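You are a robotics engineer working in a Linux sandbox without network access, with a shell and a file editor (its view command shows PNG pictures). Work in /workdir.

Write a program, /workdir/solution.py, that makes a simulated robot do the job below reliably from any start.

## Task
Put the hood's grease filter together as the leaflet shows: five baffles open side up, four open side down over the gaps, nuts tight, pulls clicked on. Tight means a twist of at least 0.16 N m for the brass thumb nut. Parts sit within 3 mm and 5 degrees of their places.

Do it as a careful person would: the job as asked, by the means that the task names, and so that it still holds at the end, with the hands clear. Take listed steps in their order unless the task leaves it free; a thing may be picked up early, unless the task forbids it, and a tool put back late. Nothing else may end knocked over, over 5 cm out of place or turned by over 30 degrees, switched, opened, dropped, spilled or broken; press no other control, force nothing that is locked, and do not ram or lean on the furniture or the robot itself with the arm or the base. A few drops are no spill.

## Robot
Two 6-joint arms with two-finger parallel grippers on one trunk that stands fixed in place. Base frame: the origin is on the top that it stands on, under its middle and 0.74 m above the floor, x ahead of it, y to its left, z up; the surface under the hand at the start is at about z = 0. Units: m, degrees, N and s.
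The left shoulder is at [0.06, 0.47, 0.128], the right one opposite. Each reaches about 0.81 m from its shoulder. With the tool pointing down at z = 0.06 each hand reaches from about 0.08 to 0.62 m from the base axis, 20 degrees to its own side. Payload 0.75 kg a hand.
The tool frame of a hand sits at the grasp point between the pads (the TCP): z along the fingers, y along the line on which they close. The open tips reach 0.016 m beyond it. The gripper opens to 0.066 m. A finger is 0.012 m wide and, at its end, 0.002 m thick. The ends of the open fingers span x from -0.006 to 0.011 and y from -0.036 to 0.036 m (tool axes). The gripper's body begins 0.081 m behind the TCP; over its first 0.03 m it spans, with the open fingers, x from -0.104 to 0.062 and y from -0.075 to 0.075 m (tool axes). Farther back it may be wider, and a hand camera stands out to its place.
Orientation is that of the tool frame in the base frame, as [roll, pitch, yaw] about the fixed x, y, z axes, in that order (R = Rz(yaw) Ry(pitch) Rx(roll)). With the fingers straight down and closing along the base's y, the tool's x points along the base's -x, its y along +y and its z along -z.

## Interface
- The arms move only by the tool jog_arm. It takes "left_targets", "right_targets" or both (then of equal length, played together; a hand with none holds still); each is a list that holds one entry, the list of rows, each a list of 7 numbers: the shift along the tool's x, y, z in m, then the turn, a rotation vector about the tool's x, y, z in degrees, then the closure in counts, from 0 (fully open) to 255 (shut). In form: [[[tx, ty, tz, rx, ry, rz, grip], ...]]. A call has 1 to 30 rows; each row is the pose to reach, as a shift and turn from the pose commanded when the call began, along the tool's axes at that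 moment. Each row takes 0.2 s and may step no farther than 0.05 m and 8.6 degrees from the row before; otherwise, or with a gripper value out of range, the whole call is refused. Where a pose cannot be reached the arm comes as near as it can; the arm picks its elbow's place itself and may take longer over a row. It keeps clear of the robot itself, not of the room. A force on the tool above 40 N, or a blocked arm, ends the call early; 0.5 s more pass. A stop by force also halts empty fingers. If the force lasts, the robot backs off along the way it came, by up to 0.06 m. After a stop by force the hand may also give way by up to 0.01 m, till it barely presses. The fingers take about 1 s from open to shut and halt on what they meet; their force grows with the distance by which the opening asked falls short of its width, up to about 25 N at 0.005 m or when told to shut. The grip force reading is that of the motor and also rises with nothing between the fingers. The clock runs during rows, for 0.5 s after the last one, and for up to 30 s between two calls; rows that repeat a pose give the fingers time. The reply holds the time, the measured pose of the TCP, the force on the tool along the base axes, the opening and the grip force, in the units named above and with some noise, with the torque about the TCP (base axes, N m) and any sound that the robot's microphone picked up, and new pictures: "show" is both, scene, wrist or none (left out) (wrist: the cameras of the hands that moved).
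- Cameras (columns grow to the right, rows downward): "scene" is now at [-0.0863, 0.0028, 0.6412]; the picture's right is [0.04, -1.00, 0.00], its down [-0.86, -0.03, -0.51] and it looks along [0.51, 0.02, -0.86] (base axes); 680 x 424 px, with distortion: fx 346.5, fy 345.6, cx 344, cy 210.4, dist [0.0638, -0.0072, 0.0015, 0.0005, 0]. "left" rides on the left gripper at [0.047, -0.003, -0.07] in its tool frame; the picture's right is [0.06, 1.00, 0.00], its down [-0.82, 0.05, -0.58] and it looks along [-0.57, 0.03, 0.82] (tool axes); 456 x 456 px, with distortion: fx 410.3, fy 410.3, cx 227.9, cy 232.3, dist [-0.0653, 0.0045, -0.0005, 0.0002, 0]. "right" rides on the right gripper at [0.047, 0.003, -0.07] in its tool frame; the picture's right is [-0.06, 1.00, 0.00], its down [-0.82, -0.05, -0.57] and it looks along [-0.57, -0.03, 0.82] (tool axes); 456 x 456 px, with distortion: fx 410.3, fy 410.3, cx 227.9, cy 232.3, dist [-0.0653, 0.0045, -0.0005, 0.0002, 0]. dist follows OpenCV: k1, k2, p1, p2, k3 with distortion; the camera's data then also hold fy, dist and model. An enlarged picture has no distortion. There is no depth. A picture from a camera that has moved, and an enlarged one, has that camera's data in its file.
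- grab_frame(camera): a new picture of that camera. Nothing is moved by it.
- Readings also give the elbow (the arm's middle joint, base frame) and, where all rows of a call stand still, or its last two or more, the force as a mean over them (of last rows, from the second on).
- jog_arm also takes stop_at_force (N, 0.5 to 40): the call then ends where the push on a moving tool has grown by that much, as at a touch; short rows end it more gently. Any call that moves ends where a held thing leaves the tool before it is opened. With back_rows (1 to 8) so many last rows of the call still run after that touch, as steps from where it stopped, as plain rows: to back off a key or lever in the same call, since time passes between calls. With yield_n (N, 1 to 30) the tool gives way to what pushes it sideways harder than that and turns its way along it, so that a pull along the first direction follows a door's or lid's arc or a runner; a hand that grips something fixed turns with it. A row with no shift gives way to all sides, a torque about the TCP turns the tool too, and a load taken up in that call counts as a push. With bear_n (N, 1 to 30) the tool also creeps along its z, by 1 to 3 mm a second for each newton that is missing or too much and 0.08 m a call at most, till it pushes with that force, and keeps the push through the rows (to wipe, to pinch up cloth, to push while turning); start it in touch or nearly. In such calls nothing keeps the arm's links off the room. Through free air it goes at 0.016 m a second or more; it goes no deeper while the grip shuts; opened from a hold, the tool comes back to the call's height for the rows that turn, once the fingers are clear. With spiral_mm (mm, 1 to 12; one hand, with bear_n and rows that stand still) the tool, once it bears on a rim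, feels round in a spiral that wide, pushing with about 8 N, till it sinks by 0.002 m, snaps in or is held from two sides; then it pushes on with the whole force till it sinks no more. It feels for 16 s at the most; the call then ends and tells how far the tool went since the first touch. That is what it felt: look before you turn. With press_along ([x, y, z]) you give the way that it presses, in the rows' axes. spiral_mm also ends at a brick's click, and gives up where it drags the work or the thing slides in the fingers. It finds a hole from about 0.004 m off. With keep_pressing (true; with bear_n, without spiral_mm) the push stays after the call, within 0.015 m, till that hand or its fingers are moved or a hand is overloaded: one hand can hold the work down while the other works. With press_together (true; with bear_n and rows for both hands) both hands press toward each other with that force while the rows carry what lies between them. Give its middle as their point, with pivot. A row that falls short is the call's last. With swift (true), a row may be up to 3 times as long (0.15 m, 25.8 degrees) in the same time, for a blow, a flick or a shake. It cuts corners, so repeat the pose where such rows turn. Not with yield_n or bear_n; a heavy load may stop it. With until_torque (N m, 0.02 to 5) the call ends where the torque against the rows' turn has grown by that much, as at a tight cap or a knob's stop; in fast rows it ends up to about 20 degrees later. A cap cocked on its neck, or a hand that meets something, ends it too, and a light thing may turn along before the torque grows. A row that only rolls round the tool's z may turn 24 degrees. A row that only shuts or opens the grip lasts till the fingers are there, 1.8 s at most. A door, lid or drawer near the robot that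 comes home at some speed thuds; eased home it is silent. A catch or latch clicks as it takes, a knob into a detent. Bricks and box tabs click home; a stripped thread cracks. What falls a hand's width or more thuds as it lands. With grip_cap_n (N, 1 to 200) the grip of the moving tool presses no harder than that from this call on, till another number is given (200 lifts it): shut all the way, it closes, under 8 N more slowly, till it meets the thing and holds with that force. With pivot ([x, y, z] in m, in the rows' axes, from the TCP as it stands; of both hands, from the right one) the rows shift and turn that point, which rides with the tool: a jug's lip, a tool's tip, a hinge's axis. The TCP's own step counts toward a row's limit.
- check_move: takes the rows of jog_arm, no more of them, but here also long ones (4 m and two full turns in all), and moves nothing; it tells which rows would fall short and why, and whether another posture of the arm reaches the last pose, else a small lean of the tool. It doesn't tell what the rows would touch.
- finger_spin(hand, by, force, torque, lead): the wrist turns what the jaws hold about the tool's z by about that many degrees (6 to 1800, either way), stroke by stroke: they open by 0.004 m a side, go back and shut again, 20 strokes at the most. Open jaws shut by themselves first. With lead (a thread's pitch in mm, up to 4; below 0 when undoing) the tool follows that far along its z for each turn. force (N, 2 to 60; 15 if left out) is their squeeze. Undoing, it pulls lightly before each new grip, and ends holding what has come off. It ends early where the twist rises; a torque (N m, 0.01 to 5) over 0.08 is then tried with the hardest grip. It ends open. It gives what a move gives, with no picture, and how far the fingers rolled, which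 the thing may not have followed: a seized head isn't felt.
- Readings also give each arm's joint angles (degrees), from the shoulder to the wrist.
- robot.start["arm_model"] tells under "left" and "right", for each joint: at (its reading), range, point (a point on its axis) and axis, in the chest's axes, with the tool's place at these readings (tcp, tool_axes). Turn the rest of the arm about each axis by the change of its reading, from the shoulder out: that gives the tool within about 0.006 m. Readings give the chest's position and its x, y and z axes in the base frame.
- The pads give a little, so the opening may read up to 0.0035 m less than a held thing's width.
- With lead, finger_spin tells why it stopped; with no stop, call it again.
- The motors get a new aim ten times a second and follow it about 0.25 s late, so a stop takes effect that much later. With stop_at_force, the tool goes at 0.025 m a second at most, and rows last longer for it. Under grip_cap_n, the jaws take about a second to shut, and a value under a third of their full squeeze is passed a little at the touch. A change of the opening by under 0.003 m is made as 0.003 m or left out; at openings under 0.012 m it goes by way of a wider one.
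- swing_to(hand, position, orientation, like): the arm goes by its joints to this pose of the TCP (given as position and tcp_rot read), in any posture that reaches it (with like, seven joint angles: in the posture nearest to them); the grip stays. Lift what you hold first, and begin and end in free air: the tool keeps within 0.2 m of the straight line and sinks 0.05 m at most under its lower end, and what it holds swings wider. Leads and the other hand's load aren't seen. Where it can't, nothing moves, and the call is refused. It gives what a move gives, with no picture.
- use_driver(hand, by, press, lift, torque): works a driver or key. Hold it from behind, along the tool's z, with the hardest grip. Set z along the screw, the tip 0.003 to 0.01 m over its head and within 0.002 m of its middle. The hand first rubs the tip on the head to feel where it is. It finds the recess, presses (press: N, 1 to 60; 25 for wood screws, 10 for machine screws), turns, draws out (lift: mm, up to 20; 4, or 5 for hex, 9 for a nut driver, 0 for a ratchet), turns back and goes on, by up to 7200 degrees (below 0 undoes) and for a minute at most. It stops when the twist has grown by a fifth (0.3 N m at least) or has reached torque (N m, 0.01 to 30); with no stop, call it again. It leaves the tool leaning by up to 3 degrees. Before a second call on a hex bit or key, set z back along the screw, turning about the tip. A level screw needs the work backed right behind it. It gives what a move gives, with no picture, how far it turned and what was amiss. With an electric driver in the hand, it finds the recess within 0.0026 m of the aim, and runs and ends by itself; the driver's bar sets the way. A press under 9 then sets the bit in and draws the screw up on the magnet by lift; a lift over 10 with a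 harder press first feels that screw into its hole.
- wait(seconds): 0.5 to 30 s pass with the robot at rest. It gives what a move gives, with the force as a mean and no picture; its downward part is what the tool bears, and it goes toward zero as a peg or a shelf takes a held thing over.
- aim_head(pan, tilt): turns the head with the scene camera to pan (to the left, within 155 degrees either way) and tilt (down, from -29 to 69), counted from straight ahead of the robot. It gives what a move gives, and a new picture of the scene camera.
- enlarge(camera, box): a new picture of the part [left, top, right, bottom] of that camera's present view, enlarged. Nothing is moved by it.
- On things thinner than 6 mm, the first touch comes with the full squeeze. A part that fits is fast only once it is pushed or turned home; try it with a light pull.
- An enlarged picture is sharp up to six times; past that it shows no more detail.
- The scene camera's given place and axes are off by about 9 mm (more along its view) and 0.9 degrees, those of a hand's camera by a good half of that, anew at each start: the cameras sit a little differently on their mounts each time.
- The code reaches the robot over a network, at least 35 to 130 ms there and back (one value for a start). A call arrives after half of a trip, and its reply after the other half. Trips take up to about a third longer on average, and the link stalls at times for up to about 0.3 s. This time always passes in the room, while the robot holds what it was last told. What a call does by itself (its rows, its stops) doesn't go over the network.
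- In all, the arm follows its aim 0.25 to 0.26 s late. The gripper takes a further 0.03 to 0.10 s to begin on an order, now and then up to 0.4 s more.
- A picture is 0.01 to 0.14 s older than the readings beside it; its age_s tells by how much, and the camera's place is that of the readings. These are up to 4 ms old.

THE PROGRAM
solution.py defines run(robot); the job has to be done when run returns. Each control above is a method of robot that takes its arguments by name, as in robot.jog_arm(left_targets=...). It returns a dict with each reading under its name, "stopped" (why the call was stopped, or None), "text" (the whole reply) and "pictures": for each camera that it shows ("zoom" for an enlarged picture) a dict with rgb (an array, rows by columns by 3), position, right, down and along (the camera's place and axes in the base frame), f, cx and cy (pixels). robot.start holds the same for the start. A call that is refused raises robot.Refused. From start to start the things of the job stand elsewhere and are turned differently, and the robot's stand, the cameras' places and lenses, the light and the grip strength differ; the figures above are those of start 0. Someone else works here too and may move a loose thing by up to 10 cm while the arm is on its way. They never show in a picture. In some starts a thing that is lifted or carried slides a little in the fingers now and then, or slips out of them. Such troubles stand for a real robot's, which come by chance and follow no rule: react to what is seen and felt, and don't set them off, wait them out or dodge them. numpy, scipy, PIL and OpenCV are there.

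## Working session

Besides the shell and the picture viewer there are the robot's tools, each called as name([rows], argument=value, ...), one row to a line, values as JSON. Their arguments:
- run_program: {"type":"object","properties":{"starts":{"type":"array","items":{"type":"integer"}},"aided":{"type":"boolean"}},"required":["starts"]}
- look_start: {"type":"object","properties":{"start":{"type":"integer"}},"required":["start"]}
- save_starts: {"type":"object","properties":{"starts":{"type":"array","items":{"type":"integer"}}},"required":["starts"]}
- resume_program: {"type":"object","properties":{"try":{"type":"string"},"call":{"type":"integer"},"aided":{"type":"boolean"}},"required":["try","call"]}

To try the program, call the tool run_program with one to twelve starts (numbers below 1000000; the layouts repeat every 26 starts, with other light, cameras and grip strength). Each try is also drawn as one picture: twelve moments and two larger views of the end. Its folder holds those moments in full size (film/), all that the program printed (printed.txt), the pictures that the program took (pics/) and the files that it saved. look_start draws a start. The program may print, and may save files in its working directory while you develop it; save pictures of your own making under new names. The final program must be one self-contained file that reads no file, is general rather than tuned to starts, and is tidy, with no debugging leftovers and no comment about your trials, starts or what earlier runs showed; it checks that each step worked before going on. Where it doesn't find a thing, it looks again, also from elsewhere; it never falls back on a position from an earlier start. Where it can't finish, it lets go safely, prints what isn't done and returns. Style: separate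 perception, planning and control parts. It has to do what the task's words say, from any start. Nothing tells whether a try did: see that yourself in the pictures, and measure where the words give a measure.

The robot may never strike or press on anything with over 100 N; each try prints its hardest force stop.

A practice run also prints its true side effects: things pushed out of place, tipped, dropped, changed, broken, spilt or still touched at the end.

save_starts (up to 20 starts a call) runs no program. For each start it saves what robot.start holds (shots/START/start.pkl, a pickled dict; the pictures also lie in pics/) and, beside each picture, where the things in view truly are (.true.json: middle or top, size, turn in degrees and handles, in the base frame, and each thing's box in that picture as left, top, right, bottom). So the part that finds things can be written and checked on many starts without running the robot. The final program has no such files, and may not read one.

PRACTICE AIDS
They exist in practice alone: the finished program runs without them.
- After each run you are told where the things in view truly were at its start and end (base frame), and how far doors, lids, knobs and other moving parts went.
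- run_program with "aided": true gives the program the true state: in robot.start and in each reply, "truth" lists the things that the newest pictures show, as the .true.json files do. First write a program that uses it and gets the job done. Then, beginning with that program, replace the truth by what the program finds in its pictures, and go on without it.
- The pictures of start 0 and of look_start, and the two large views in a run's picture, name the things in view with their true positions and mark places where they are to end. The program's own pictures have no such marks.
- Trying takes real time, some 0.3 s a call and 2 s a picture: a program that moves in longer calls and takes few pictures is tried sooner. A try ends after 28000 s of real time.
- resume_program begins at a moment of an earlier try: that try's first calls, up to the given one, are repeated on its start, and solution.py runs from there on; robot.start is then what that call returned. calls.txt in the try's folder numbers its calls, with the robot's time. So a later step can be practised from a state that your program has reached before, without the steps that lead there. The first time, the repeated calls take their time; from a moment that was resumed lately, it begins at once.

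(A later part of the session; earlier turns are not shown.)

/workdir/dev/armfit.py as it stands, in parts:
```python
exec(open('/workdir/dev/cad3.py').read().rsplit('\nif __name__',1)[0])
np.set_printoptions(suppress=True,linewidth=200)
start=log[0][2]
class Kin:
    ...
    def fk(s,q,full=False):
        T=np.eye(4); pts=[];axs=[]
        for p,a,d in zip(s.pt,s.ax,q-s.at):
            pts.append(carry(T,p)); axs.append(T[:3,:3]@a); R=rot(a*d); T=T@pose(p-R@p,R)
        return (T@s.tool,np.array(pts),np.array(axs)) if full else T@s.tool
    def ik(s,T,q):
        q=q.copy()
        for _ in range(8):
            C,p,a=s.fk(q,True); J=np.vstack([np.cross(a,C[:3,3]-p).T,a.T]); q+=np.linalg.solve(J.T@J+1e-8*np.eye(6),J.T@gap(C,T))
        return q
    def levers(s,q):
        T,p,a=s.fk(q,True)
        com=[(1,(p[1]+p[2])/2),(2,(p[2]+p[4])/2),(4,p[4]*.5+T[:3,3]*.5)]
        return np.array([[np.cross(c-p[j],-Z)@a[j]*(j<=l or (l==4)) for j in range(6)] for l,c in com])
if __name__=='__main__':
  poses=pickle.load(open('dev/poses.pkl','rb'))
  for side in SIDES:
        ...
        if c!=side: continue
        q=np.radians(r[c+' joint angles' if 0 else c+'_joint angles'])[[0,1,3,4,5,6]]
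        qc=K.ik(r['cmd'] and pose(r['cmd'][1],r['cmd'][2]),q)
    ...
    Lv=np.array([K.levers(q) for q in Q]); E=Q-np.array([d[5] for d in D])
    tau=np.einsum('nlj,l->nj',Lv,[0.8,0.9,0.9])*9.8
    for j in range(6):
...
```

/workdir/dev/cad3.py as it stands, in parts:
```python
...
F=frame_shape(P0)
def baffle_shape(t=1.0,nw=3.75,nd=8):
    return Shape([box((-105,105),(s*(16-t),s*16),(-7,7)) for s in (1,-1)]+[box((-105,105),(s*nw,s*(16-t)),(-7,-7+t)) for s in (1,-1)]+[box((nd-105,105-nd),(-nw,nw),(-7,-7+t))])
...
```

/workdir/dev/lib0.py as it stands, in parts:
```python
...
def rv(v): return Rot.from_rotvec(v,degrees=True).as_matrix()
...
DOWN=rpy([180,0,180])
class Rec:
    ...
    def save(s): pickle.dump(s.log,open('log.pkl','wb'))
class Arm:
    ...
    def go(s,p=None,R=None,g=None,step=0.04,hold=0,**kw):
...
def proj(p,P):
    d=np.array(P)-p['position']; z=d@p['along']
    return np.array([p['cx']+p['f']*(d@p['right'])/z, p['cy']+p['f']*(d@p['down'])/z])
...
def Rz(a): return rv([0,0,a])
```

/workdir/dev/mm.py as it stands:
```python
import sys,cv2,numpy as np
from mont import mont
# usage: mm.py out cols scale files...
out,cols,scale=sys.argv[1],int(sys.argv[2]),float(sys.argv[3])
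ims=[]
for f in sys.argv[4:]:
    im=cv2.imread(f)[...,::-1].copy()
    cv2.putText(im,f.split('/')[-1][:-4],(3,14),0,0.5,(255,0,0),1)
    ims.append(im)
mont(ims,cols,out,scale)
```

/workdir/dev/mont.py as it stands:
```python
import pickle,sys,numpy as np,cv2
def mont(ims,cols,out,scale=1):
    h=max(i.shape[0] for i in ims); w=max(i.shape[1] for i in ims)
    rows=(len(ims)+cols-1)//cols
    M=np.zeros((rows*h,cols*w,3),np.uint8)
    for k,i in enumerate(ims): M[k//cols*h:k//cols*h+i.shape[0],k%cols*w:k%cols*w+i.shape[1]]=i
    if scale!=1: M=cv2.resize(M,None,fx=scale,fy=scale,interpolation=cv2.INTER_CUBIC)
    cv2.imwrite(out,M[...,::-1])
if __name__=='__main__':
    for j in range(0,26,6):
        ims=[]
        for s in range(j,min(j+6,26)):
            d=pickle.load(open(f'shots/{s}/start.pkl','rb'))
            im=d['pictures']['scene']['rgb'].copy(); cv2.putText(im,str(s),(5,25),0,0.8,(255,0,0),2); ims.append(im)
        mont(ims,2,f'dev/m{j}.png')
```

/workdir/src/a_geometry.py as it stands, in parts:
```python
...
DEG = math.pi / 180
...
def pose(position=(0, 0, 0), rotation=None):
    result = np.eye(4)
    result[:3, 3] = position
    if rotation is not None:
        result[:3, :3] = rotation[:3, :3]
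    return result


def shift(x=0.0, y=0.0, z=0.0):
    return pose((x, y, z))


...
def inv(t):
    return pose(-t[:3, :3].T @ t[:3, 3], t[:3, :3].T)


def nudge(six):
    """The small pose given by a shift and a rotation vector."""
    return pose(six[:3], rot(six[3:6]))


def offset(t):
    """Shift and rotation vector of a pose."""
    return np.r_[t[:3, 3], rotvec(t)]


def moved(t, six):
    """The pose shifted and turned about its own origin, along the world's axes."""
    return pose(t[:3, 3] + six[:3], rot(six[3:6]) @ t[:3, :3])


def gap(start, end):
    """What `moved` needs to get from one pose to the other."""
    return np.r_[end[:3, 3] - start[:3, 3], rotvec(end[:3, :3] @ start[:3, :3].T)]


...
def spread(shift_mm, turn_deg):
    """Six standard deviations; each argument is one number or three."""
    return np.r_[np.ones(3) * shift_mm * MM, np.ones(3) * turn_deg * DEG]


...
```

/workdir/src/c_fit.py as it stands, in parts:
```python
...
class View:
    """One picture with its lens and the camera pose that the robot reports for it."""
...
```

View /workdir/dev/a.png

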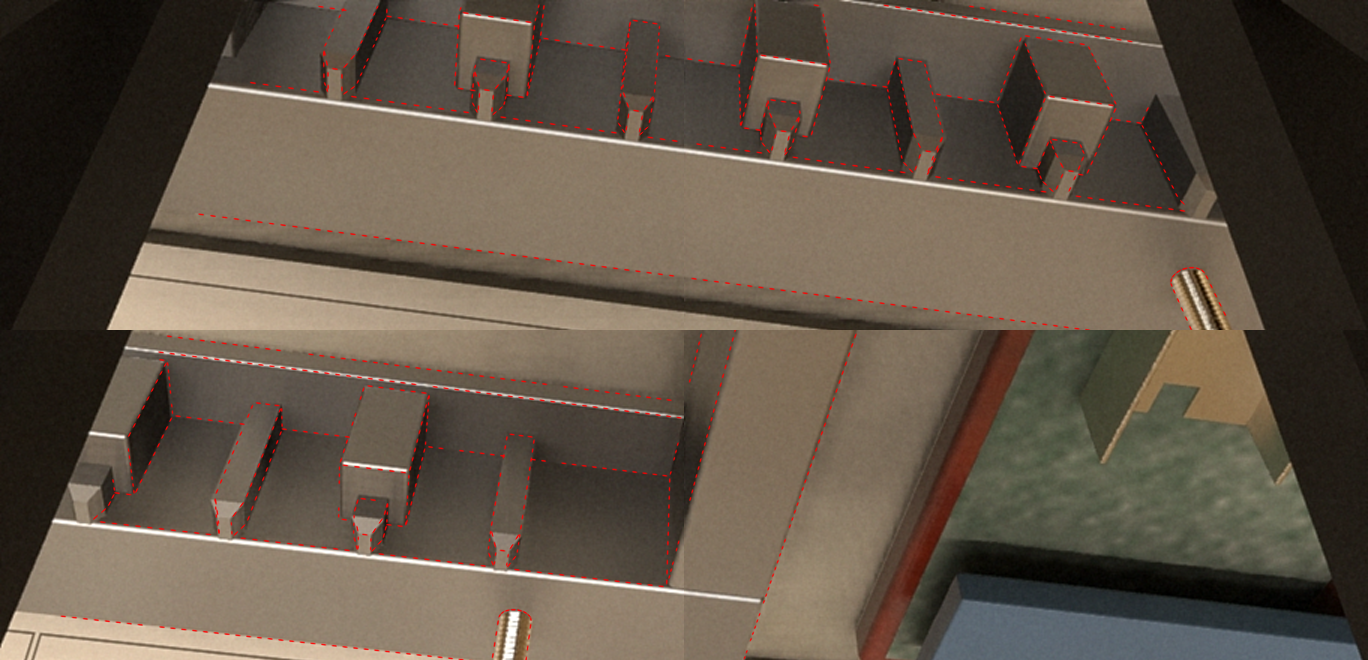

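```bash
cd /workdir; echo '{"inner":106.7,"top":27.9,"sidetop":27.9,"side":126.2,"tabx":99,"tabw":2.75,"tipw":1.2,"tipx":100.5,"tipz":28.1,"utipz":28.1,"blkw":5.8,"blkz":21.7}' > dev/p.json; sed -i 's/t=1.0,nw=3.75,nd=8/t=0.5,nw=3.3,nd=7.7/; s/3\*f,4,f/3*f,3.35,f/' dev/cad3.py; export OMP_NUM_THREADS=1; python3 dev/cad3.py > /dev/null; cat > dev/armfit2.py <<'E'
exec(open('/workdir/dev/armfit.py').read().rsplit('\nif __name__',1)[0])
poses=pickle.load(open('dev/poses.pkl','rb'))
for side in SIDES:
    K=Kin(start,side); D=[]
    for (c,v,r),(c2,T,I,sup) in zip(shots,poses):
        if c!=side or sup<.7: continue
        q=np.radians(r[c+'_joint angles'])[[0,1,3,4,5,6]]
        D.append((q,v.reported,T,I,sup,K.ik(pose(r['cmd'][1],r['cmd'][2]),q)))
    M=nudge(np.mean([offset(inv(K.fk(d[0]))@d[1]) for d in D],0)); Q=np.array([K.ik(d[1]@inv(M),d[0]) for d in D])
    tau=np.einsum('nlj,l->nj',np.array([K.levers(q) for q in Q]),[0.8,0.9,0.9])*9.8; E=Q-np.array([d[5] for d in D])
    S=np.array([0.06,0.47*(1 if side=='left' else -1),.128])
    def model(z,i,dq=0):
        z=z.reshape(-1,6); return shift(*S)@nudge(z[2])@shift(*-S)@K.fk(Q[i]+z[1]+dq+z[3]*np.tanh(tau[i]/.03)*[0,0,0,1,1,0])@M@nudge(z[0])
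    Wt=[np.linalg.cholesky(np.linalg.inv(np.linalg.inv(d[3])+np.diag(spread(.5,.1)**2))).T for d in D]
    def res(z): return np.r_[np.concatenate([Wt[i]@offset(inv(d[2])@model(z,i)) for i,d in enumerate(D)]),z[:6]/spread(4,.4),z[6:]/np.repeat([.1,.01,.01],6)]
    s=least_squares(res,np.zeros(24),loss='soft_l1',x_scale=.01,max_nfev=15); z=s.x.reshape(-1,6)
    print(side,'mount',(z[0]*1000).round(1),'off',(z[1]/DEG).round(2),'base',(z[2]*1000).round(1),'bl',(z[3]/DEG).round(2))
    R=np.array([gap(model(s.x,i)@inv(M),d[2]@inv(M)) for i,d in enumerate(D)]); print('tcp rms',(R.std(0)*[1000,1000,1000,57,57,57]).round(2), 'mad',(np.median(np.abs(R),0)*1.5*[1000,1000,1000,57,57,57]).round(2))
    for i in np.argsort(tau[:,4]):
        d=D[i]; J=np.stack([offset(inv(d[2])@model(s.x,i,e*1e-4))-offset(inv(d[2])@model(s.x,i)) for e in np.eye(6)],1)/1e-4
        dq=-np.linalg.solve(J,offset(inv(d[2])@model(s.x,i)))
        if i%2: print(tau[i,3:5].round(2),(dq/DEG).round(2),(R[i,:3]*1000).round(1),(E[i]/DEG).round(1))
E
python3 dev/armfit2.py
```

```text
left mount [ -3.    4.5   0.1   3.6  10.  -29. ] off [-0.3   0.16 -0.43  1.85 -0.72  2.99] base [-4.5  2.  -0.7 -3.7 -0.6  2.2] bl [-0.   -0.    0.   -0.02  0.01  0.  ]
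tcp rms [0.73 0.52 0.57 0.18 0.18 0.09] mad [0.75 0.55 0.6  0.16 0.16 0.05]
[ 0.28 -0.49] [ 0.03 -0.15  0.27  0.   -0.16  0.09] [-0.5  0.4 -0.4] [ 0.2  1.5  0.1  0.1 -0.3  0.1]
[ 0.23 -0.45] [-0.12 -0.02  0.    0.06 -0.06 -0.08] [ 0.1  0.3 -0.1] [-0.2  0.1  0.  -0.2  0.  -0.2]
[-0.03 -0.41] [ 0.14 -0.13  0.27 -0.15 -0.23  0.06] [-0.6  0.  -0.7] [ 0.1  1.3  0.1  0.1 -0.2 -0.1]
[-0.23 -0.35] [ 0.19  0.23 -0.4  -0.14  0.27  0.3 ] [ 0.7 -0.6  0.4] [ 0.1  0.3  0.8 -0.3 -0.1 -0.1]
[ 0.27 -0.29] [-0.11  0.34 -0.27  0.07  0.05 -0.22] [ 1.2  0.2 -0.4] [ 0.4  1.3 -0.1  0.1  0.2  0.4]
[ 0.26 -0.18] [ 0.1   0.   -0.12  0.05  0.19 -0.01] [-0.7 -0.4  0.6] [-0.1 -0.   1.3  0.4 -0.4 -0.1]
[ 0.16 -0.17] [ 0.35 -0.08  0.11 -0.18 -0.08  0.34] [-0.6 -0.6 -0.2] [-0.   0.9  0.   0.1 -0.3  0.1]
[-0.21 -0.06] [ 0.4   0.02 -0.24 -0.62  0.07  0.94] [-0.3 -1.1  0.5] [ 0.1  0.5  0.6 -0.2  0.1  0.2]
[0.18 0.  ] [ 0.22 -0.01  0.1  -0.12 -0.04  0.35] [-0.7 -0.3 -0.4] [-0.1  0.   1.  -0.1  0.2  0.1]
[0.03 0.01] [ 0.15  0.23 -0.48 -0.21  0.45  0.23] [ 0.7 -0.   1.1] [ 0.1  0.3  0.8 -0.2  0.4  0.3]
[0.13 0.03] [ 0.19  0.18 -0.44 -0.26  0.51  0.2 ] [-0.3 -0.5  1. ] [ 0.2  1.5  0.3 -0.2  0.   0.1]
[0.09 0.05] [ 0.19 -0.    0.08 -0.11 -0.09  0.24] [-0.3 -0.4 -0.4] [-0.1  0.9  0.   0.3  0.1 -0.6]
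[-0.33  0.11] [-0.38  0.15 -0.28  0.42  0.34 -0.3 ] [1.5 0.8 0.8] [-0.2  0.8  1.1 -0.1  0.2 -0.3]
[-0.24  0.15] [-0.2   0.49 -0.78  0.11  0.71  0.2 ] [ 1.9 -0.3  0.4] [ 0.   0.5 -0.1  0.   0.4 -0.3]
[0.19 0.22] [ 0.08 -0.09  0.25 -0.24 -0.15 -0.01] [-0.2  0.4 -0.4] [ 0.1  0.5  0.7  0.4  0.1 -0.4]
right mount [ 6.7 -5.  -3.6  5.6  2.3  1.2] off [-1.98  0.27 -0.98  6.68 -0.76  2.28] base [-7.1 -6.2 -3.9  9.8 -0.5 -0.5] bl [ 0.    0.   -0.   -0.01 -0.03  0.  ]
tcp rms [0.79 0.56 0.9  0.12 0.26 0.1 ] mad [0.75 0.71 0.65 0.14 0.21 0.09]
[ 0.42 -0.35] [-0.21  0.12 -0.27  0.22  0.24 -0.37] [ 0.5 -0.4  0.3] [ 0.   0.3  0.1 -0.1 -0.1 -0.5]
[ 0.14 -0.32] [-0.07  0.08 -0.17  0.01  0.14 -0.38] [ 0.6 -0.1  0.3] [ 0.   0.4  0.5 -0.1  0.5 -0.3]
[-0.13 -0.27] [-0.21  0.19 -0.28  0.23  0.23 -0.04] [0.9 0.3 0.5] [ 0.1  1.4  0.  -0.3  0.3 -0.1]
[ 0.42 -0.25] [-0.08  0.11 -0.34  0.06  0.3  -0.14] [ 0.3 -0.1  0.8] [-0.2 -0.1  1.4  0.  -0.6  0. ]
[ 0.22 -0.18] [ 0.14 -0.05  0.05 -0.12  0.    0.27] [-0.5  0.4  0.2] [0.1 0.2 0.7 0.1 0.1 0.2]
[-0.12 -0.13] [ 0.17  0.21  0.27  0.08 -0.55  0.06] [ 0.5  1.3 -2.7] [-0.1  0.1  0.6 -0.2  0.   0.1]
[ 0.15 -0.13] [-0.01  0.12  0.04  0.1  -0.22 -0.03] [ 0.6  0.6 -1.1] [-0.1  1.2  0.3 -0.2  0.  -0.1]
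[-0.09 -0.1 ] [-0.16 -0.17  0.03  0.4   0.18 -0.07] [-0.1 -0.6  1.8] [-0.   0.6  0.3 -0.5  0.1 -0.2]
[-0.06 -0.02] [-0.01  0.17 -0.27 -0.03  0.19  0.18] [0.6 0.5 0.3] [-0.2  1.3  0.1 -0.1  0.3 -0.1]
[ 0.11 -0.02] [ 0.23 -0.37  0.67 -0.3  -0.47  0.28] [-1.3 -0.5 -0.4] [-0.1  0.8  0.3  0.   0.1 -0.2]
[-0.29 -0.  ] [ 0.38 -0.7   0.97 -0.44 -0.99  0.16] [-2.1 -0.2 -0.5] [ 0.1  1.9 -0.4 -0.6  0.6 -0.1]
[-0.31  0.02] [ 0.1   0.09 -0.06 -0.15 -0.12  0.04] [ 0.4  0.3 -0.5] [-0.2  0.2  0.7 -0.2  0.2  0.1]
[-0.36  0.03] [-0.25 -0.07  0.57  0.44 -0.3  -0.35] [ 0.2 -1.3 -1.7] [-0.3  0.3  0.8 -0.2 -0.   0.2]
[0.25 0.06] [-0.04  0.13 -0.1   0.11  0.05 -0.17] [ 0.2  0.3 -0.3] [ 0.1  1.3 -0.1  0.2  0.4 -0. ]
[0.16 0.08] [ 0.01  0.18  0.02  0.1  -0.12 -0.1 ] [ 0.4  0.5 -1.2] [-0.1  1.1  0.4  0.1  0.4  0.1]
[-0.22  0.09] [ 0.15  0.07 -0.21 -0.2   0.12  0.32] [0.1 0.5 0.5] [-0.2  0.8  0.1 -0.2  0.3  0.1]
```

```bash
cd /workdir
cat > solution.py <<'E'
import sys; sys.path.insert(0,'/workdir/dev')
from lib0 import *
exec(open('/workdir/src/a_geometry.py').read()); PIXEL_CENTRE=0.5
exec(open('/workdir/src/c_fit.py').read())
exec('class Kin'+open('/workdir/dev/armfit.py').read().split('class Kin')[1].rsplit('\nif __name__',1)[0])
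def run(robot):
    rec=Rec(robot); L=Arm(rec,'left'); R=Arm(rec,'right'); out=[]
    rec('swing_to',hand='left',position=[0.3,0.55,0.25],orientation=[180,0,180]); L.p=np.array([0.3,0.55,0.25]); L.R=DOWN
    rec('swing_to',hand='right',position=[0.3,-0.55,0.25],orientation=[180,0,180]); R.p=np.array([0.3,-0.55,0.25]); R.R=DOWN
    for A,sg in ((L,1),(R,-1)):
        K=Kin(robot.start,A.side)
        for P in ([0.25,0.45,0.12],[0.33,0.25,0.12],[0.38,0.1,0.12],[0.39,0.0,0.12])[::1 if sg>0 else 2]:
            P=np.array(P)*[1,sg,1]; A.go(P,DOWN)
            q0=K.ik(pose(P,DOWN),np.radians(A.q())[[0,1,3,4,5,6]])
            for k,d in enumerate([-2,0,0,.2,.4,.6,.3,0,-.3,-.6,-.9,-1.2,2,0,0,0,.5,1.0,1.5]):
                qc=q0+d*DEG*np.array([.4,-1,1,1,1,1]); T=K.fk(qc)
                r=A.go(T[:3,3],T[:3,:3],show='wrist'); v=View(r['pictures'][A.side])
                out.append((A.side,P,d,qc,v.reported,r[A.side+'_force'],r[A.side+'_ft_torque'],r['time'],A.q()))
        A.go([0.3,sg*0.3,0.25],DOWN); A.go([0.3,sg*0.55,0.25],DOWN)
    for g in (0,60,100,128,160,200,230,255):
        r=L.go(g=g,show='wrist'); print(g,r['left_gripper_width'],r['left_grip_force'],r['time'])
    pickle.dump(out,open('fr.pkl','wb'))
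    L.go([0.2,0.2,0.2],Rz(45)@DOWN,g=128)
    p=rec('aim_head',pan=30,tilt=45)['pictures']['scene']
    def zoom(P,k):
        u,v=proj(p,P); w,h=340/k,212/k
        rec('enlarge',camera='scene',box=[int(u-w),int(v-h),int(u+w),int(v+h)])
    for yaw in (35,-55):
        L.go(R=Rz(yaw)@DOWN); L.go(R=Rz(35)@rv([0,-45,0])@Rz(yaw-35)@DOWN); zoom([0.15,0.165,0.25],2); zoom([0.19,0.195,0.21],5); L.go(R=Rz(yaw)@DOWN)
    rec.save()
E
```

```text
(no output)
```

run_program(starts=[0])

```text
start 0: the program ran to its end; ended at 135 s after 146 calls; force stops 0; side effects: none; picture: runs/007_start0/film.png
truly, at the start (base frame, m): filter frame middle [0.37, 0.07, 0.025], turned -90.0 degrees; filter baffle middle [0.33, 0.511, 0.016], turned 90.0 degrees; filter baffle middle [0.33, 0.453, 0.016], turned 90.0 degrees; filter baffle middle [0.33, 0.395, 0.016], turned -90.0 degrees; filter baffle middle [0.33, 0.337, 0.016], turned 90.0 degrees; filter baffle middle [0.33, 0.279, 0.016], turned -90.0 degrees; filter baffle middle [0.323, -0.12, 0.016], turned 90.0 degrees; filter baffle middle [0.323, -0.176, 0.016], turned -90.0 degrees; filter baffle middle [0.323, -0.232, 0.016], turned 90.0 degrees; filter baffle middle [0.324, -0.288, 0.016], turned 90.0 degrees; blue clamp bar middle [0.493, 0.395, 0.021], turned -90.0 degrees; blue clamp bar middle [0.486, -0.245, 0.021], turned -90.0 degrees; black pull middle [0.39, -0.34, 0.023], turned 90.0 degrees; black pull middle [0.071, -0.299, 0.014], turned -29.0 degrees; brass thumb nut middle [0.279, -0.489, 0.007], turned -25.0 degrees; brass thumb nut middle [0.115, -0.09, 0.007], turned -2.0 degrees
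truly, at the end (base frame, m): filter frame middle [0.37, 0.07, 0.025], turned -90.0 degrees; filter baffle middle [0.33, 0.511, 0.016], turned 90.0 degrees; filter baffle middle [0.33, 0.453, 0.016], turned 90.0 degrees; filter baffle middle [0.33, 0.395, 0.016], turned -90.0 degrees; filter baffle middle [0.33, 0.337, 0.016], turned 90.0 degrees; filter baffle middle [0.33, 0.279, 0.016], turned -90.0 degrees; filter baffle middle [0.323, -0.12, 0.016], turned 90.0 degrees; filter baffle middle [0.323, -0.176, 0.016], turned -90.0 degrees; filter baffle middle [0.323, -0.232, 0.016], turned 90.0 degrees; filter baffle middle [0.324, -0.288, 0.016], turned 90.0 degrees; blue clamp bar middle [0.493, 0.395, 0.021], turned -90.0 degrees; blue clamp bar middle [0.486, -0.245, 0.021], turned -90.0 degrees; black pull middle [0.39, -0.34, 0.023], turned 90.0 degrees; brass thumb nut middle [0.279, -0.489, 0.007], turned -25.0 degrees; brass thumb nut middle [0.394, -0.508, 0.007], turned 77.0 degrees; brass thumb nut middle [0.621, -0.286, 0.007], turned 157.0 degrees
0 0.066 0.0 113.7
60 0.0499 0.0 114.7
100 0.04 0.1 115.7
128 0.033 0.1 116.7
160 0.025 0.0 117.6
200 0.014 0.1 118.6
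230 0.006 0.0 119.6
255 0.0 19.5 120.5
```

```bash
cd /workdir; cat > dev/fr.py <<'E'
exec(open('/workdir/dev/armfit.py').read().rsplit('\nif __name__',1)[0])
out=pickle.load(open('runs/007_start0/fr.pkl','rb'))
for side in SIDES:
    K=Kin(start,side); D=[o for o in out if o[0]==side]
    M=nudge(np.mean([offset(inv(K.fk(np.radians(o[8])[[0,1,3,4,5,6]]))@o[4]) for o in D],0))
    for i,o in enumerate(D):
        q=K.ik(o[4]@inv(M),o[3]); T,p,a=K.fk(q,True); J=np.vstack([np.cross(a,T[:3,3]-p).T,a.T]); tq=J.T@np.r_[o[5],o[6]]
        if i%19==0: print(side,o[1],'tau',(K.levers(q).T@[.8,.9,.9]*9.8).round(2))
        if side=='left' and (i//19 in(0,2)) or i%19 in (2,5,11,15,18): print('  %4.1f'%o[2],((q-o[3])/DEG).round(2),tq.round(2))
E
python3 dev/fr.py; P=runs/007_start0/pics; python3 dev/mm.py dev/a.png 2 1 $(ls $P/*zoom.png); python3 dev/mm.py dev/b.png 3 1 $(ls $P/*left.png | tail -5 | sed -n '1p;3p;5p')
```

```text
left [0.25 0.45 0.12] tau [0.   2.   3.73 0.03 0.01 0.  ]
  -2.0 [-0.05  0.24  0.82 -0.02  0.01 -0.07] [-0.14  0.19  1.09 -0.05  0.77  0.01]
   0.0 [ 0.31  0.63 -0.02 -0.58 -0.35  0.52] [ 0.1  -0.14 -1.26 -0.02 -0.92 -0.04]
   0.0 [ 0.27  0.54  0.03 -0.41 -0.19  0.48] [ 0.17 -0.12 -1.32  0.03 -0.95 -0.06]
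   0.2 [ 0.25  0.77 -0.12 -0.28 -0.1   0.1 ] [ 0.04 -0.3  -1.52 -0.01 -0.99 -0.01]
   0.4 [ 0.17  0.49 -0.05 -0.17 -0.24 -0.03] [ 0.06 -0.16 -1.14  0.02 -0.8  -0.02]
   0.6 [ 0.04  0.48 -0.05  0.03 -0.39 -0.26] [ 0.07 -0.18 -1.23  0.01 -0.84 -0.04]
   0.3 [-0.02  0.16  0.3   0.32 -0.02 -0.18] [-0.07 -0.19 -0.44 -0.02 -0.05  0.04]
   0.0 [0.06 0.25 0.52 0.1  0.3  0.2 ] [-0.02  0.26  0.99 -0.    0.58 -0.01]
  -0.3 [-0.    0.09  0.83  0.32  0.36 -0.17] [-0.04  0.35  1.38  0.05  0.77  0.03]
  -0.6 [-0.1  -0.03  0.83 -0.09  0.32  0.3 ] [-0.1   0.4   1.75  0.03  0.97  0.02]
  -0.9 [ 0.03 -0.07  0.89  0.07  0.24  0.25] [0.09 0.4  1.39 0.2  0.76 0.02]
  -1.2 [-0.02 -0.13  0.98  0.3   0.22 -0.14] [ 0.05  0.29  1.1   0.11  0.66 -0.01]
   2.0 [-0.49  0.5  -0.06 -0.14 -0.08 -0.59] [ 0.14 -0.3  -1.31  0.2  -0.78  0.02]
   0.0 [ 0.29 -0.09  1.01  0.13  0.34  0.47] [ 0.    0.25  1.07  0.04  0.7  -0.  ]
   0.0 [ 0.27 -0.05  0.95  0.09  0.3   0.46] [0.15 0.58 1.89 0.23 0.95 0.02]
   0.0 [ 0.15 -0.03  0.87  0.09  0.33  0.33] [-0.04  0.35  1.65  0.04  0.99  0.03]
   0.5 [-0.05  0.52  0.33 -0.15 -0.18 -0.38] [ 0.11 -0.08 -0.61  0.13 -0.57  0.03]
   1.0 [-0.22  0.62 -0.14 -0.23  0.02  0.01] [-0.04 -0.11 -1.09 -0.09 -0.85 -0.  ]
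   1.5 [-0.01  0.55 -0.04 -0.32 -0.17 -0.15] [-0.14 -0.36 -1.65 -0.21 -1.05 -0.02]
left [0.33 0.25 0.12] tau [0.   5.4  3.69 0.02 0.01 0.  ]
   0.0 [-0.17  1.23  0.21 -0.02 -0.32 -0.01] [ 0.15 -0.07 -1.61  0.03 -1.18 -0.01]
   0.6 [-0.08  1.34 -0.06 -0.01 -0.3   0.01] [-0.05 -0.3  -2.21 -0.09 -1.43 -0.01]
  -1.2 [0.17 0.37 0.64 0.04 0.47 0.41] [-0.06  0.25  1.72  0.06  1.14  0.05]
   0.0 [0.14 0.05 0.86 0.14 0.09 0.05] [0.49 0.37 1.68 0.33 0.95 0.04]
   1.5 [-0.23  1.14  0.1  -0.17 -0.14 -0.2 ] [-0.07  0.21 -1.17 -0.08 -1.01 -0.02]
left [0.38 0.1  0.12] tau [0.   8.28 3.92 0.02 0.01 0.  ]
  -2.0 [-0.04  0.35  0.63  0.36  0.54  0.01] [-0.05  0.1   1.77  0.08  1.54 -0.  ]
   0.0 [-0.15  1.84  0.1  -0.25 -0.35 -0.06] [ 0.07  0.33 -1.6  -0.02 -1.58 -0.03]
   0.0 [-0.14  1.75  0.2  -0.21 -0.17  0.01] [ 0.2  -0.13 -2.25  0.   -1.84 -0.05]
   0.2 [-0.19  1.69  0.39 -0.41 -0.37 -0.07] [-0.04 -0.14 -2.21 -0.08 -1.74 -0.02]
   0.4 [-0.24  1.89  0.17 -0.19  0.   -0.17] [-0.04 -0.01 -1.35 -0.07 -1.2   0.02]
   0.6 [-0.16  1.72  0.31 -0.39 -0.21 -0.29] [-0.15  0.1  -2.23 -0.07 -1.88  0.01]
   0.3 [-0.03  1.39  0.61 -0.08  0.11  0.01] [-0.02  0.9   1.01 -0.03  0.3   0.03]
   0.0 [0.11 1.12 0.83 0.17 0.12 0.28] [ 0.19  1.44  1.6   0.11  0.64 -0.01]
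  -0.3 [ 0.14  0.81  0.63  0.14  0.39 -0.1 ] [ 0.01  0.94  1.47  0.04  0.84 -0.02]
  -0.6 [ 0.15  0.47  0.73  0.24 -0.05  0.06] [-0.14  0.04  0.53 -0.01  0.53 -0.01]
  -0.9 [ 0.13  0.19  1.03  0.14 -0.2   0.2 ] [-0.23 -0.11  1.31 -0.01  1.23  0.02]
  -1.2 [-0.01  0.35  0.8   0.39  0.1  -0.01] [-0.04  0.74  2.15  0.    1.46 -0.  ]
   2.0 [ 0.06  1.99 -0.15 -0.24 -0.06 -0.02] [ 0.19 -0.7  -2.3   0.04 -1.62 -0.04]
   0.0 [0.13 0.36 0.79 0.08 0.54 0.4 ] [ 0.08  0.58  2.23  0.09  1.67 -0.01]
   0.0 [ 0.12  0.46  0.68 -0.03  0.46  0.37] [ 0.41 -0.01  2.03  0.24  1.76 -0.01]
   0.0 [ 0.12  0.47  0.63 -0.03  0.47  0.37] [0.01 0.61 2.02 0.06 1.44 0.02]
   0.5 [-0.06  0.96  0.22 -0.46 -0.06 -0.05] [ 0.14 -0.77 -1.6   0.02 -0.91  0.  ]
   1.0 [-0.03  1.43  0.37 -0.42 -0.44  0.1 ] [ 0.27 -0.26 -2.05  0.04 -1.63 -0.03]
   1.5 [-0.22  1.89  0.16 -0.15 -0.11 -0.07] [ 0.35  0.38 -1.58  0.07 -1.59 -0.04]
left [0.39 0.   0.12] tau [ 0.   10.1   3.85  0.03  0.02  0.  ]
   0.0 [-0.03  1.55  1.08 -0.31 -0.35 -0.05] [ 0.06  0.84 -0.11 -0.07 -0.92  0.  ]
   0.6 [-0.19  1.21  1.05 -0.18 -0.58 -0.08] [-0.07  0.4   0.04 -0.09 -0.29  0.02]
  -1.2 [ 0.19  0.13  1.56  0.04 -0.39  0.13] [ 0.65 -0.42  0.25  0.26  0.82  0.01]
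   0.0 [-0.1   2.51 -2.87  0.19  1.61  0.04] [ 0.26 -0.31 -0.19  0.12 -0.06  0.02]
   1.5 [-0.23  2.32 -0.6  -0.15  0.35 -0.28] [-0.11  1.16  0.33 -0.08 -0.47  0.01]
right [ 0.25 -0.45  0.12] tau [ 0.    1.96  3.74  0.02  0.01 -0.  ]
   0.0 [-0.23  0.4   0.19 -0.4  -0.06 -0.25] [ 0.09 -0.26 -1.67 -0.03 -1.02 -0.04]
   0.6 [-0.1   0.41  0.17 -0.41 -0.23 -0.26] [-0.1  -0.19 -1.21 -0.1  -0.85  0.03]
  -1.2 [-0.24  0.01  0.72  0.36  0.37 -0.03] [0.2  0.32 1.16 0.26 0.64 0.04]
   0.0 [ 0.11 -0.12  0.79  0.09  0.3   0.08] [0.07 0.23 1.28 0.15 0.81 0.02]
   1.5 [ 0.07  0.52  0.14 -0.42 -0.21  0.13] [-0.04 -0.25 -1.52 -0.06 -1.   -0.01]
right [ 0.38 -0.1   0.12] tau [0.   8.26 3.92 0.03 0.01 0.  ]
   0.0 [-0.23  1.74  0.33 -0.04 -0.29 -0.04] [-0.24  0.34 -1.82 -0.18 -1.74 -0.03]
   0.6 [-0.18  1.89  0.23 -0.11 -0.16 -0.36] [ 0.19  0.49 -1.12  0.05 -1.28  0.01]
  -1.2 [ 0.24  0.27  0.94 -0.01  0.24  0.22] [0.32 0.34 1.83 0.19 1.43 0.01]
   0.0 [0.01 0.51 0.44 0.22 0.49 0.12] [-0.19  0.25  1.61 -0.02  1.28 -0.01]
   1.5 [-0.13  1.94 -0.03 -0.42 -0.05  0.05] [ 0.3   0.14 -1.92  0.08 -1.74 -0.03]
```

View /workdir/dev/a.png

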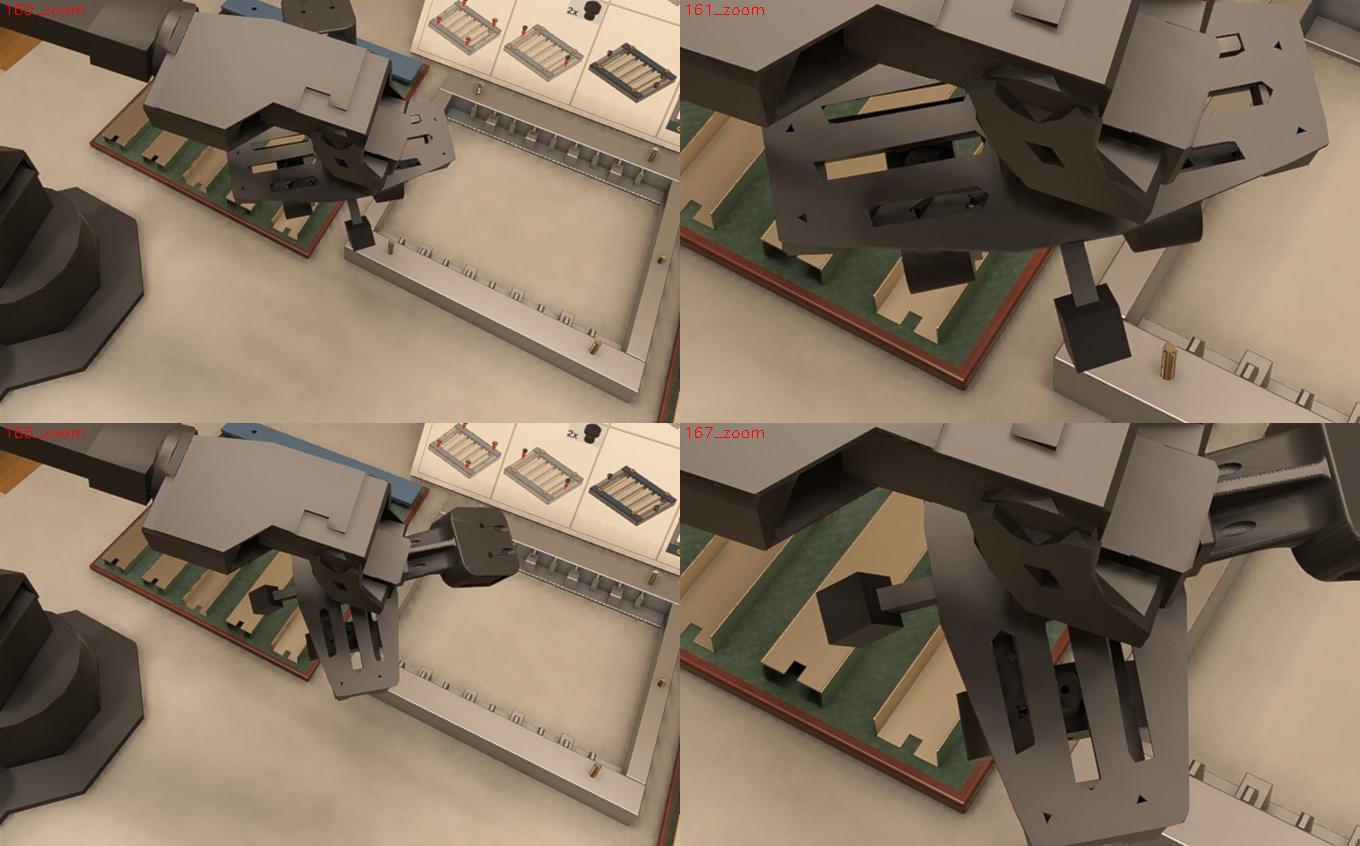

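View /workdir/dev/b.png

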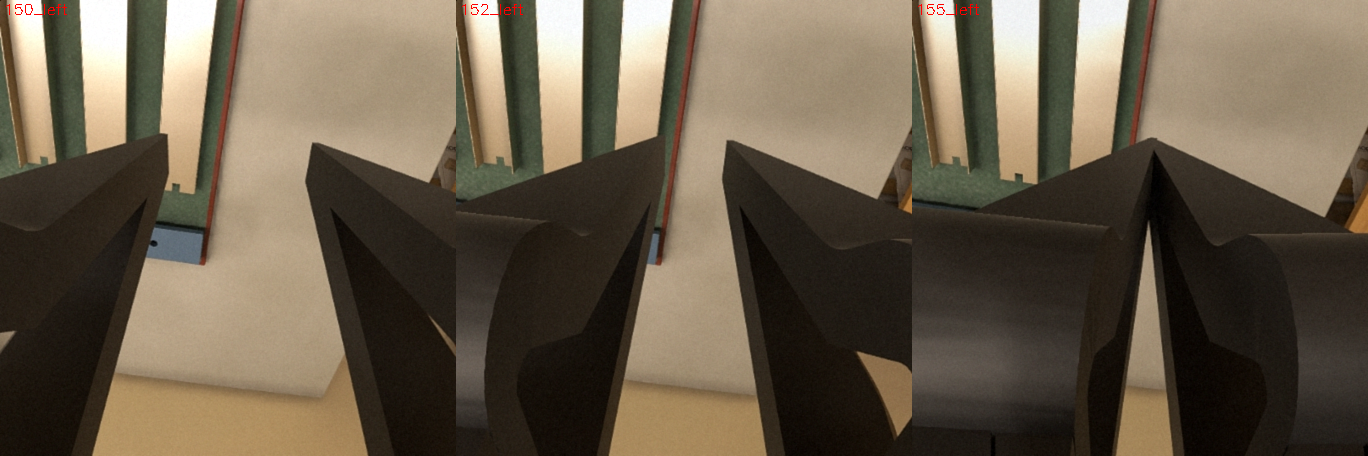

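```bash
cd /workdir; cat > solution.py <<'E'
import sys; sys.path.insert(0,'/workdir/dev')
from lib0 import *
exec(open('/workdir/src/a_geometry.py').read()); PIXEL_CENTRE=0.5
exec(open('/workdir/src/c_fit.py').read())
exec('class Kin'+open('/workdir/dev/armfit.py').read().split('class Kin')[1].rsplit('\nif __name__',1)[0])
def run(robot):
    rec=Rec(robot); out=[]; K=Kin(robot.start,'left'); M=pickle.load(open('/workdir/dev/mounts.pkl','rb'))['left']
    rec('swing_to',hand='left',position=[0.38,0.12,0.12],orientation=[180,0,180])
    st={'T':pose([0.38,0.12,0.12],DOWN)}
    q0=K.ik(st['T'],np.radians(rec.last['left_joint angles'])[[0,1,3,4,5,6]])
    def play(qs):
        rows=[]
        for q in qs:
            o=offset(inv(st['T'])@K.fk(q)); rows.append([*map(float,o[:3]),*map(float,o[3:]/DEG),0])
        r=rec('jog_arm',left_targets=[rows],show='wrist'); st['T']=K.fk(qs[-1]); st['qc']=qs[-1]
        st['q']=K.ik(View(r['pictures']['left']).reported@inv(M),qs[-1]); return st['q']
    def fr(q):
        t=K.levers(q).T@[.8,.9,.9]*9.8
        return np.array([0,.133*t[1],.113*t[2],.6*t[3],.6*t[4],0])*DEG,np.array([.13,.15+.07*t[1],.40,.17,.25,.15])*DEG
    dirn=np.array([1,-1,1,1,1,1])
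    play([q0-2*DEG*dirn]*2)
    for k in range(26):
        qc=q0+(k*.07-1)*DEG*dirn; q=play([qc]); out.append(('ramp',qc,q))
    rng=np.random.default_rng(0)
    for mode in ('ff','ffslow','dither','dither2'):
        for k in range(10):
            T=moved(K.fk(q0),rng.normal(size=6)*spread(3,.5)); qd=K.ik(T,q0); sag,d=fr(qd); q=st['q']; s=np.tanh((qd-q)/(.08*DEG))
            if mode=='ff': qs=[qd-sag+s*d]
            if mode=='ffslow': qs=[q+(qd-q)*t-sag+s*d*(1 if t else .8) for t in (0,.25,.5,.75,.9,1)]
            if mode=='dither': qs=[qd-sag+s*d*a for a in (1.5,-1.5,1.35,-1.2,1.1,-1,.9,-.8,.6,0)]
            if mode=='dither2': qs=[qd-sag+s*d*a for a in (1,1.2,0,-1.2,-1.1,0,1,.9,0,-.8,-.7,0)]
            q=play(qs); q2=play([qd-sag]) if mode[0]=='f' else q
            out.append((mode,qd,q,q2,s,gap(T,K.fk(q)),gap(T,K.fk(q2))))
    pickle.dump(out,open('fr.pkl','wb'))
    np.set_printoptions(suppress=True,linewidth=200)
    a=np.array([o[2]-q0 for o in out if o[0]=='ramp'])/DEG
    for j in range(6): print(j,np.diff(a[:,j]).round(2))
    for mode in ('ff','ffslow','dither','dither2'):
        O=[o for o in out if o[0]==mode]; e=np.array([o[2]-o[1] for o in O])/DEG; s=np.array([o[4] for o in O])
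        print(mode,'mean',e.mean(0).round(2),'sd',e.std(0).round(2),'over',(e*s).mean(0).round(2),'tcp',(np.sqrt((np.array([o[5] for o in O])**2).mean(0))*[1e3,1e3,1e3,57,57,57]).round(2),'creep',np.std([o[6]-o[5] for o in O],0)[:3].round(5)*1000)
E
```

```text
(no output)
```

run_program(starts=[0])

```text
start 0: the program ran to its end; ended at 119 s after 88 calls; force stops 0; side effects: none; picture: runs/008_start0/film.png
truly, at the start (base frame, m): filter frame middle [0.37, 0.07, 0.025], turned -90.0 degrees; filter baffle middle [0.33, 0.511, 0.016], turned 90.0 degrees; filter baffle middle [0.33, 0.453, 0.016], turned 90.0 degrees; filter baffle middle [0.33, 0.395, 0.016], turned -90.0 degrees; filter baffle middle [0.33, 0.337, 0.016], turned 90.0 degrees; filter baffle middle [0.33, 0.279, 0.016], turned -90.0 degrees; filter baffle middle [0.323, -0.12, 0.016], turned 90.0 degrees; filter baffle middle [0.323, -0.176, 0.016], turned -90.0 degrees; filter baffle middle [0.323, -0.232, 0.016], turned 90.0 degrees; filter baffle middle [0.324, -0.288, 0.016], turned 90.0 degrees; blue clamp bar middle [0.493, 0.395, 0.021], turned -90.0 degrees; blue clamp bar middle [0.486, -0.245, 0.021], turned -90.0 degrees; black pull middle [0.39, -0.34, 0.023], turned 90.0 degrees; black pull middle [0.071, -0.299, 0.014], turned -29.0 degrees; brass thumb nut middle [0.279, -0.489, 0.007], turned -25.0 degrees; brass thumb nut middle [0.115, -0.09, 0.007], turned -2.0 degrees
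truly, at the end (base frame, m): filter frame middle [0.37, 0.07, 0.025], turned -90.0 degrees; filter baffle middle [0.33, 0.511, 0.016], turned 90.0 degrees; filter baffle middle [0.33, 0.453, 0.016], turned 90.0 degrees; filter baffle middle [0.33, 0.395, 0.016], turned -90.0 degrees; filter baffle middle [0.33, 0.337, 0.016], turned 90.0 degrees; filter baffle middle [0.33, 0.279, 0.016], turned -90.0 degrees; filter baffle middle [0.323, -0.12, 0.016], turned 90.0 degrees; filter baffle middle [0.323, -0.176, 0.016], turned -90.0 degrees; filter baffle middle [0.323, -0.232, 0.016], turned 90.0 degrees; filter baffle middle [0.324, -0.288, 0.016], turned 90.0 degrees; blue clamp bar middle [0.493, 0.395, 0.021], turned -90.0 degrees; blue clamp bar middle [0.486, -0.245, 0.021], turned -90.0 degrees; black pull middle [0.39, -0.34, 0.023], turned 90.0 degrees; black pull middle [0.071, -0.299, 0.014], turned -29.0 degrees; brass thumb nut middle [0.279, -0.489, 0.007], turned -25.0 degrees; brass thumb nut middle [0.115, -0.09, 0.007], turned -2.0 degrees
0 [ 0.07  0.07 -0.02  0.26  0.01 -0.    0.06  0.07  0.08  0.08  0.13  0.06  0.06  0.14  0.05  0.1   0.04 -0.    0.06  0.15  0.09  0.    0.17  0.   -0.  ]
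1 [ 0.04 -0.02 -0.02 -0.05  0.02 -0.03 -0.02 -0.09 -0.06 -0.14 -0.16  0.01 -0.02 -0.03 -0.03 -0.24  0.   -0.01 -0.05 -0.08 -0.16 -0.03 -0.02 -0.1  -0.04]
2 [ 0.07  0.03  0.15  0.32 -0.01  0.03  0.09  0.17  0.15  0.21  0.26 -0.04 -0.02  0.05  0.04  0.12 -0.03 -0.02  0.09  0.1   0.16  0.02  0.05  0.06  0.02]
3 [ 0.03  0.    0.01 -0.01  0.5   0.01  0.   -0.01  0.02  0.08  0.04  0.05  0.06  0.08  0.    0.01  0.42  0.01  0.    0.01  0.02  0.05 -0.01  0.48  0.01]
4 [ 0.06  0.    0.02 -0.03  0.19  0.    0.03 -0.02  0.02  0.01 -0.02  0.15  0.23  0.11 -0.    0.02  0.42  0.03 -0.02  0.01  0.05  0.02 -0.02  0.42  0.01]
5 [ 0.16  0.06  0.02  0.21  0.   -0.   -0.    0.07  0.04  0.1   0.16  0.07  0.06  0.11  0.09  0.09  0.04 -0.01  0.02  0.14  0.14  0.01  0.18  0.01 -0.01]
ff mean [-0.01 -0.12  0.41  0.15 -0.27 -0.1 ] sd [0.12 0.18 0.2  0.16 0.21 0.1 ] over [-0.07 -0.15 -0.14 -0.08 -0.05 -0.02] tcp [1.02 0.86 1.51 0.16 0.27 0.09] creep [0.61 0.58 0.36]
ffslow mean [-0.02 -0.09  0.46  0.14 -0.2  -0.1 ] sd [0.11 0.17 0.22 0.12 0.19 0.12] over [-0.08 -0.13 -0.22 -0.01 -0.02 -0.  ] tcp [1.35 1.12 1.68 0.1  0.27 0.12] creep [0.41 0.55 0.74]
dither mean [ 0.03 -0.09  0.42  0.12 -0.22 -0.06] sd [0.09 0.39 0.21 0.11 0.11 0.1 ] over [-0.09 -0.34 -0.23 -0.01  0.08  0.01] tcp [1.63 0.71 2.66 0.18 0.23 0.15] creep [0. 0. 0.]
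dither2 mean [ 0.01 -0.02  0.31  0.1  -0.23 -0.03] sd [0.06 0.09 0.11 0.1  0.1  0.12] over [-0.04 -0.07 -0.03 -0.06 -0.07  0.02] tcp [0.92 0.59 1.52 0.08 0.15 0.15] creep [0. 0. 0.]
```

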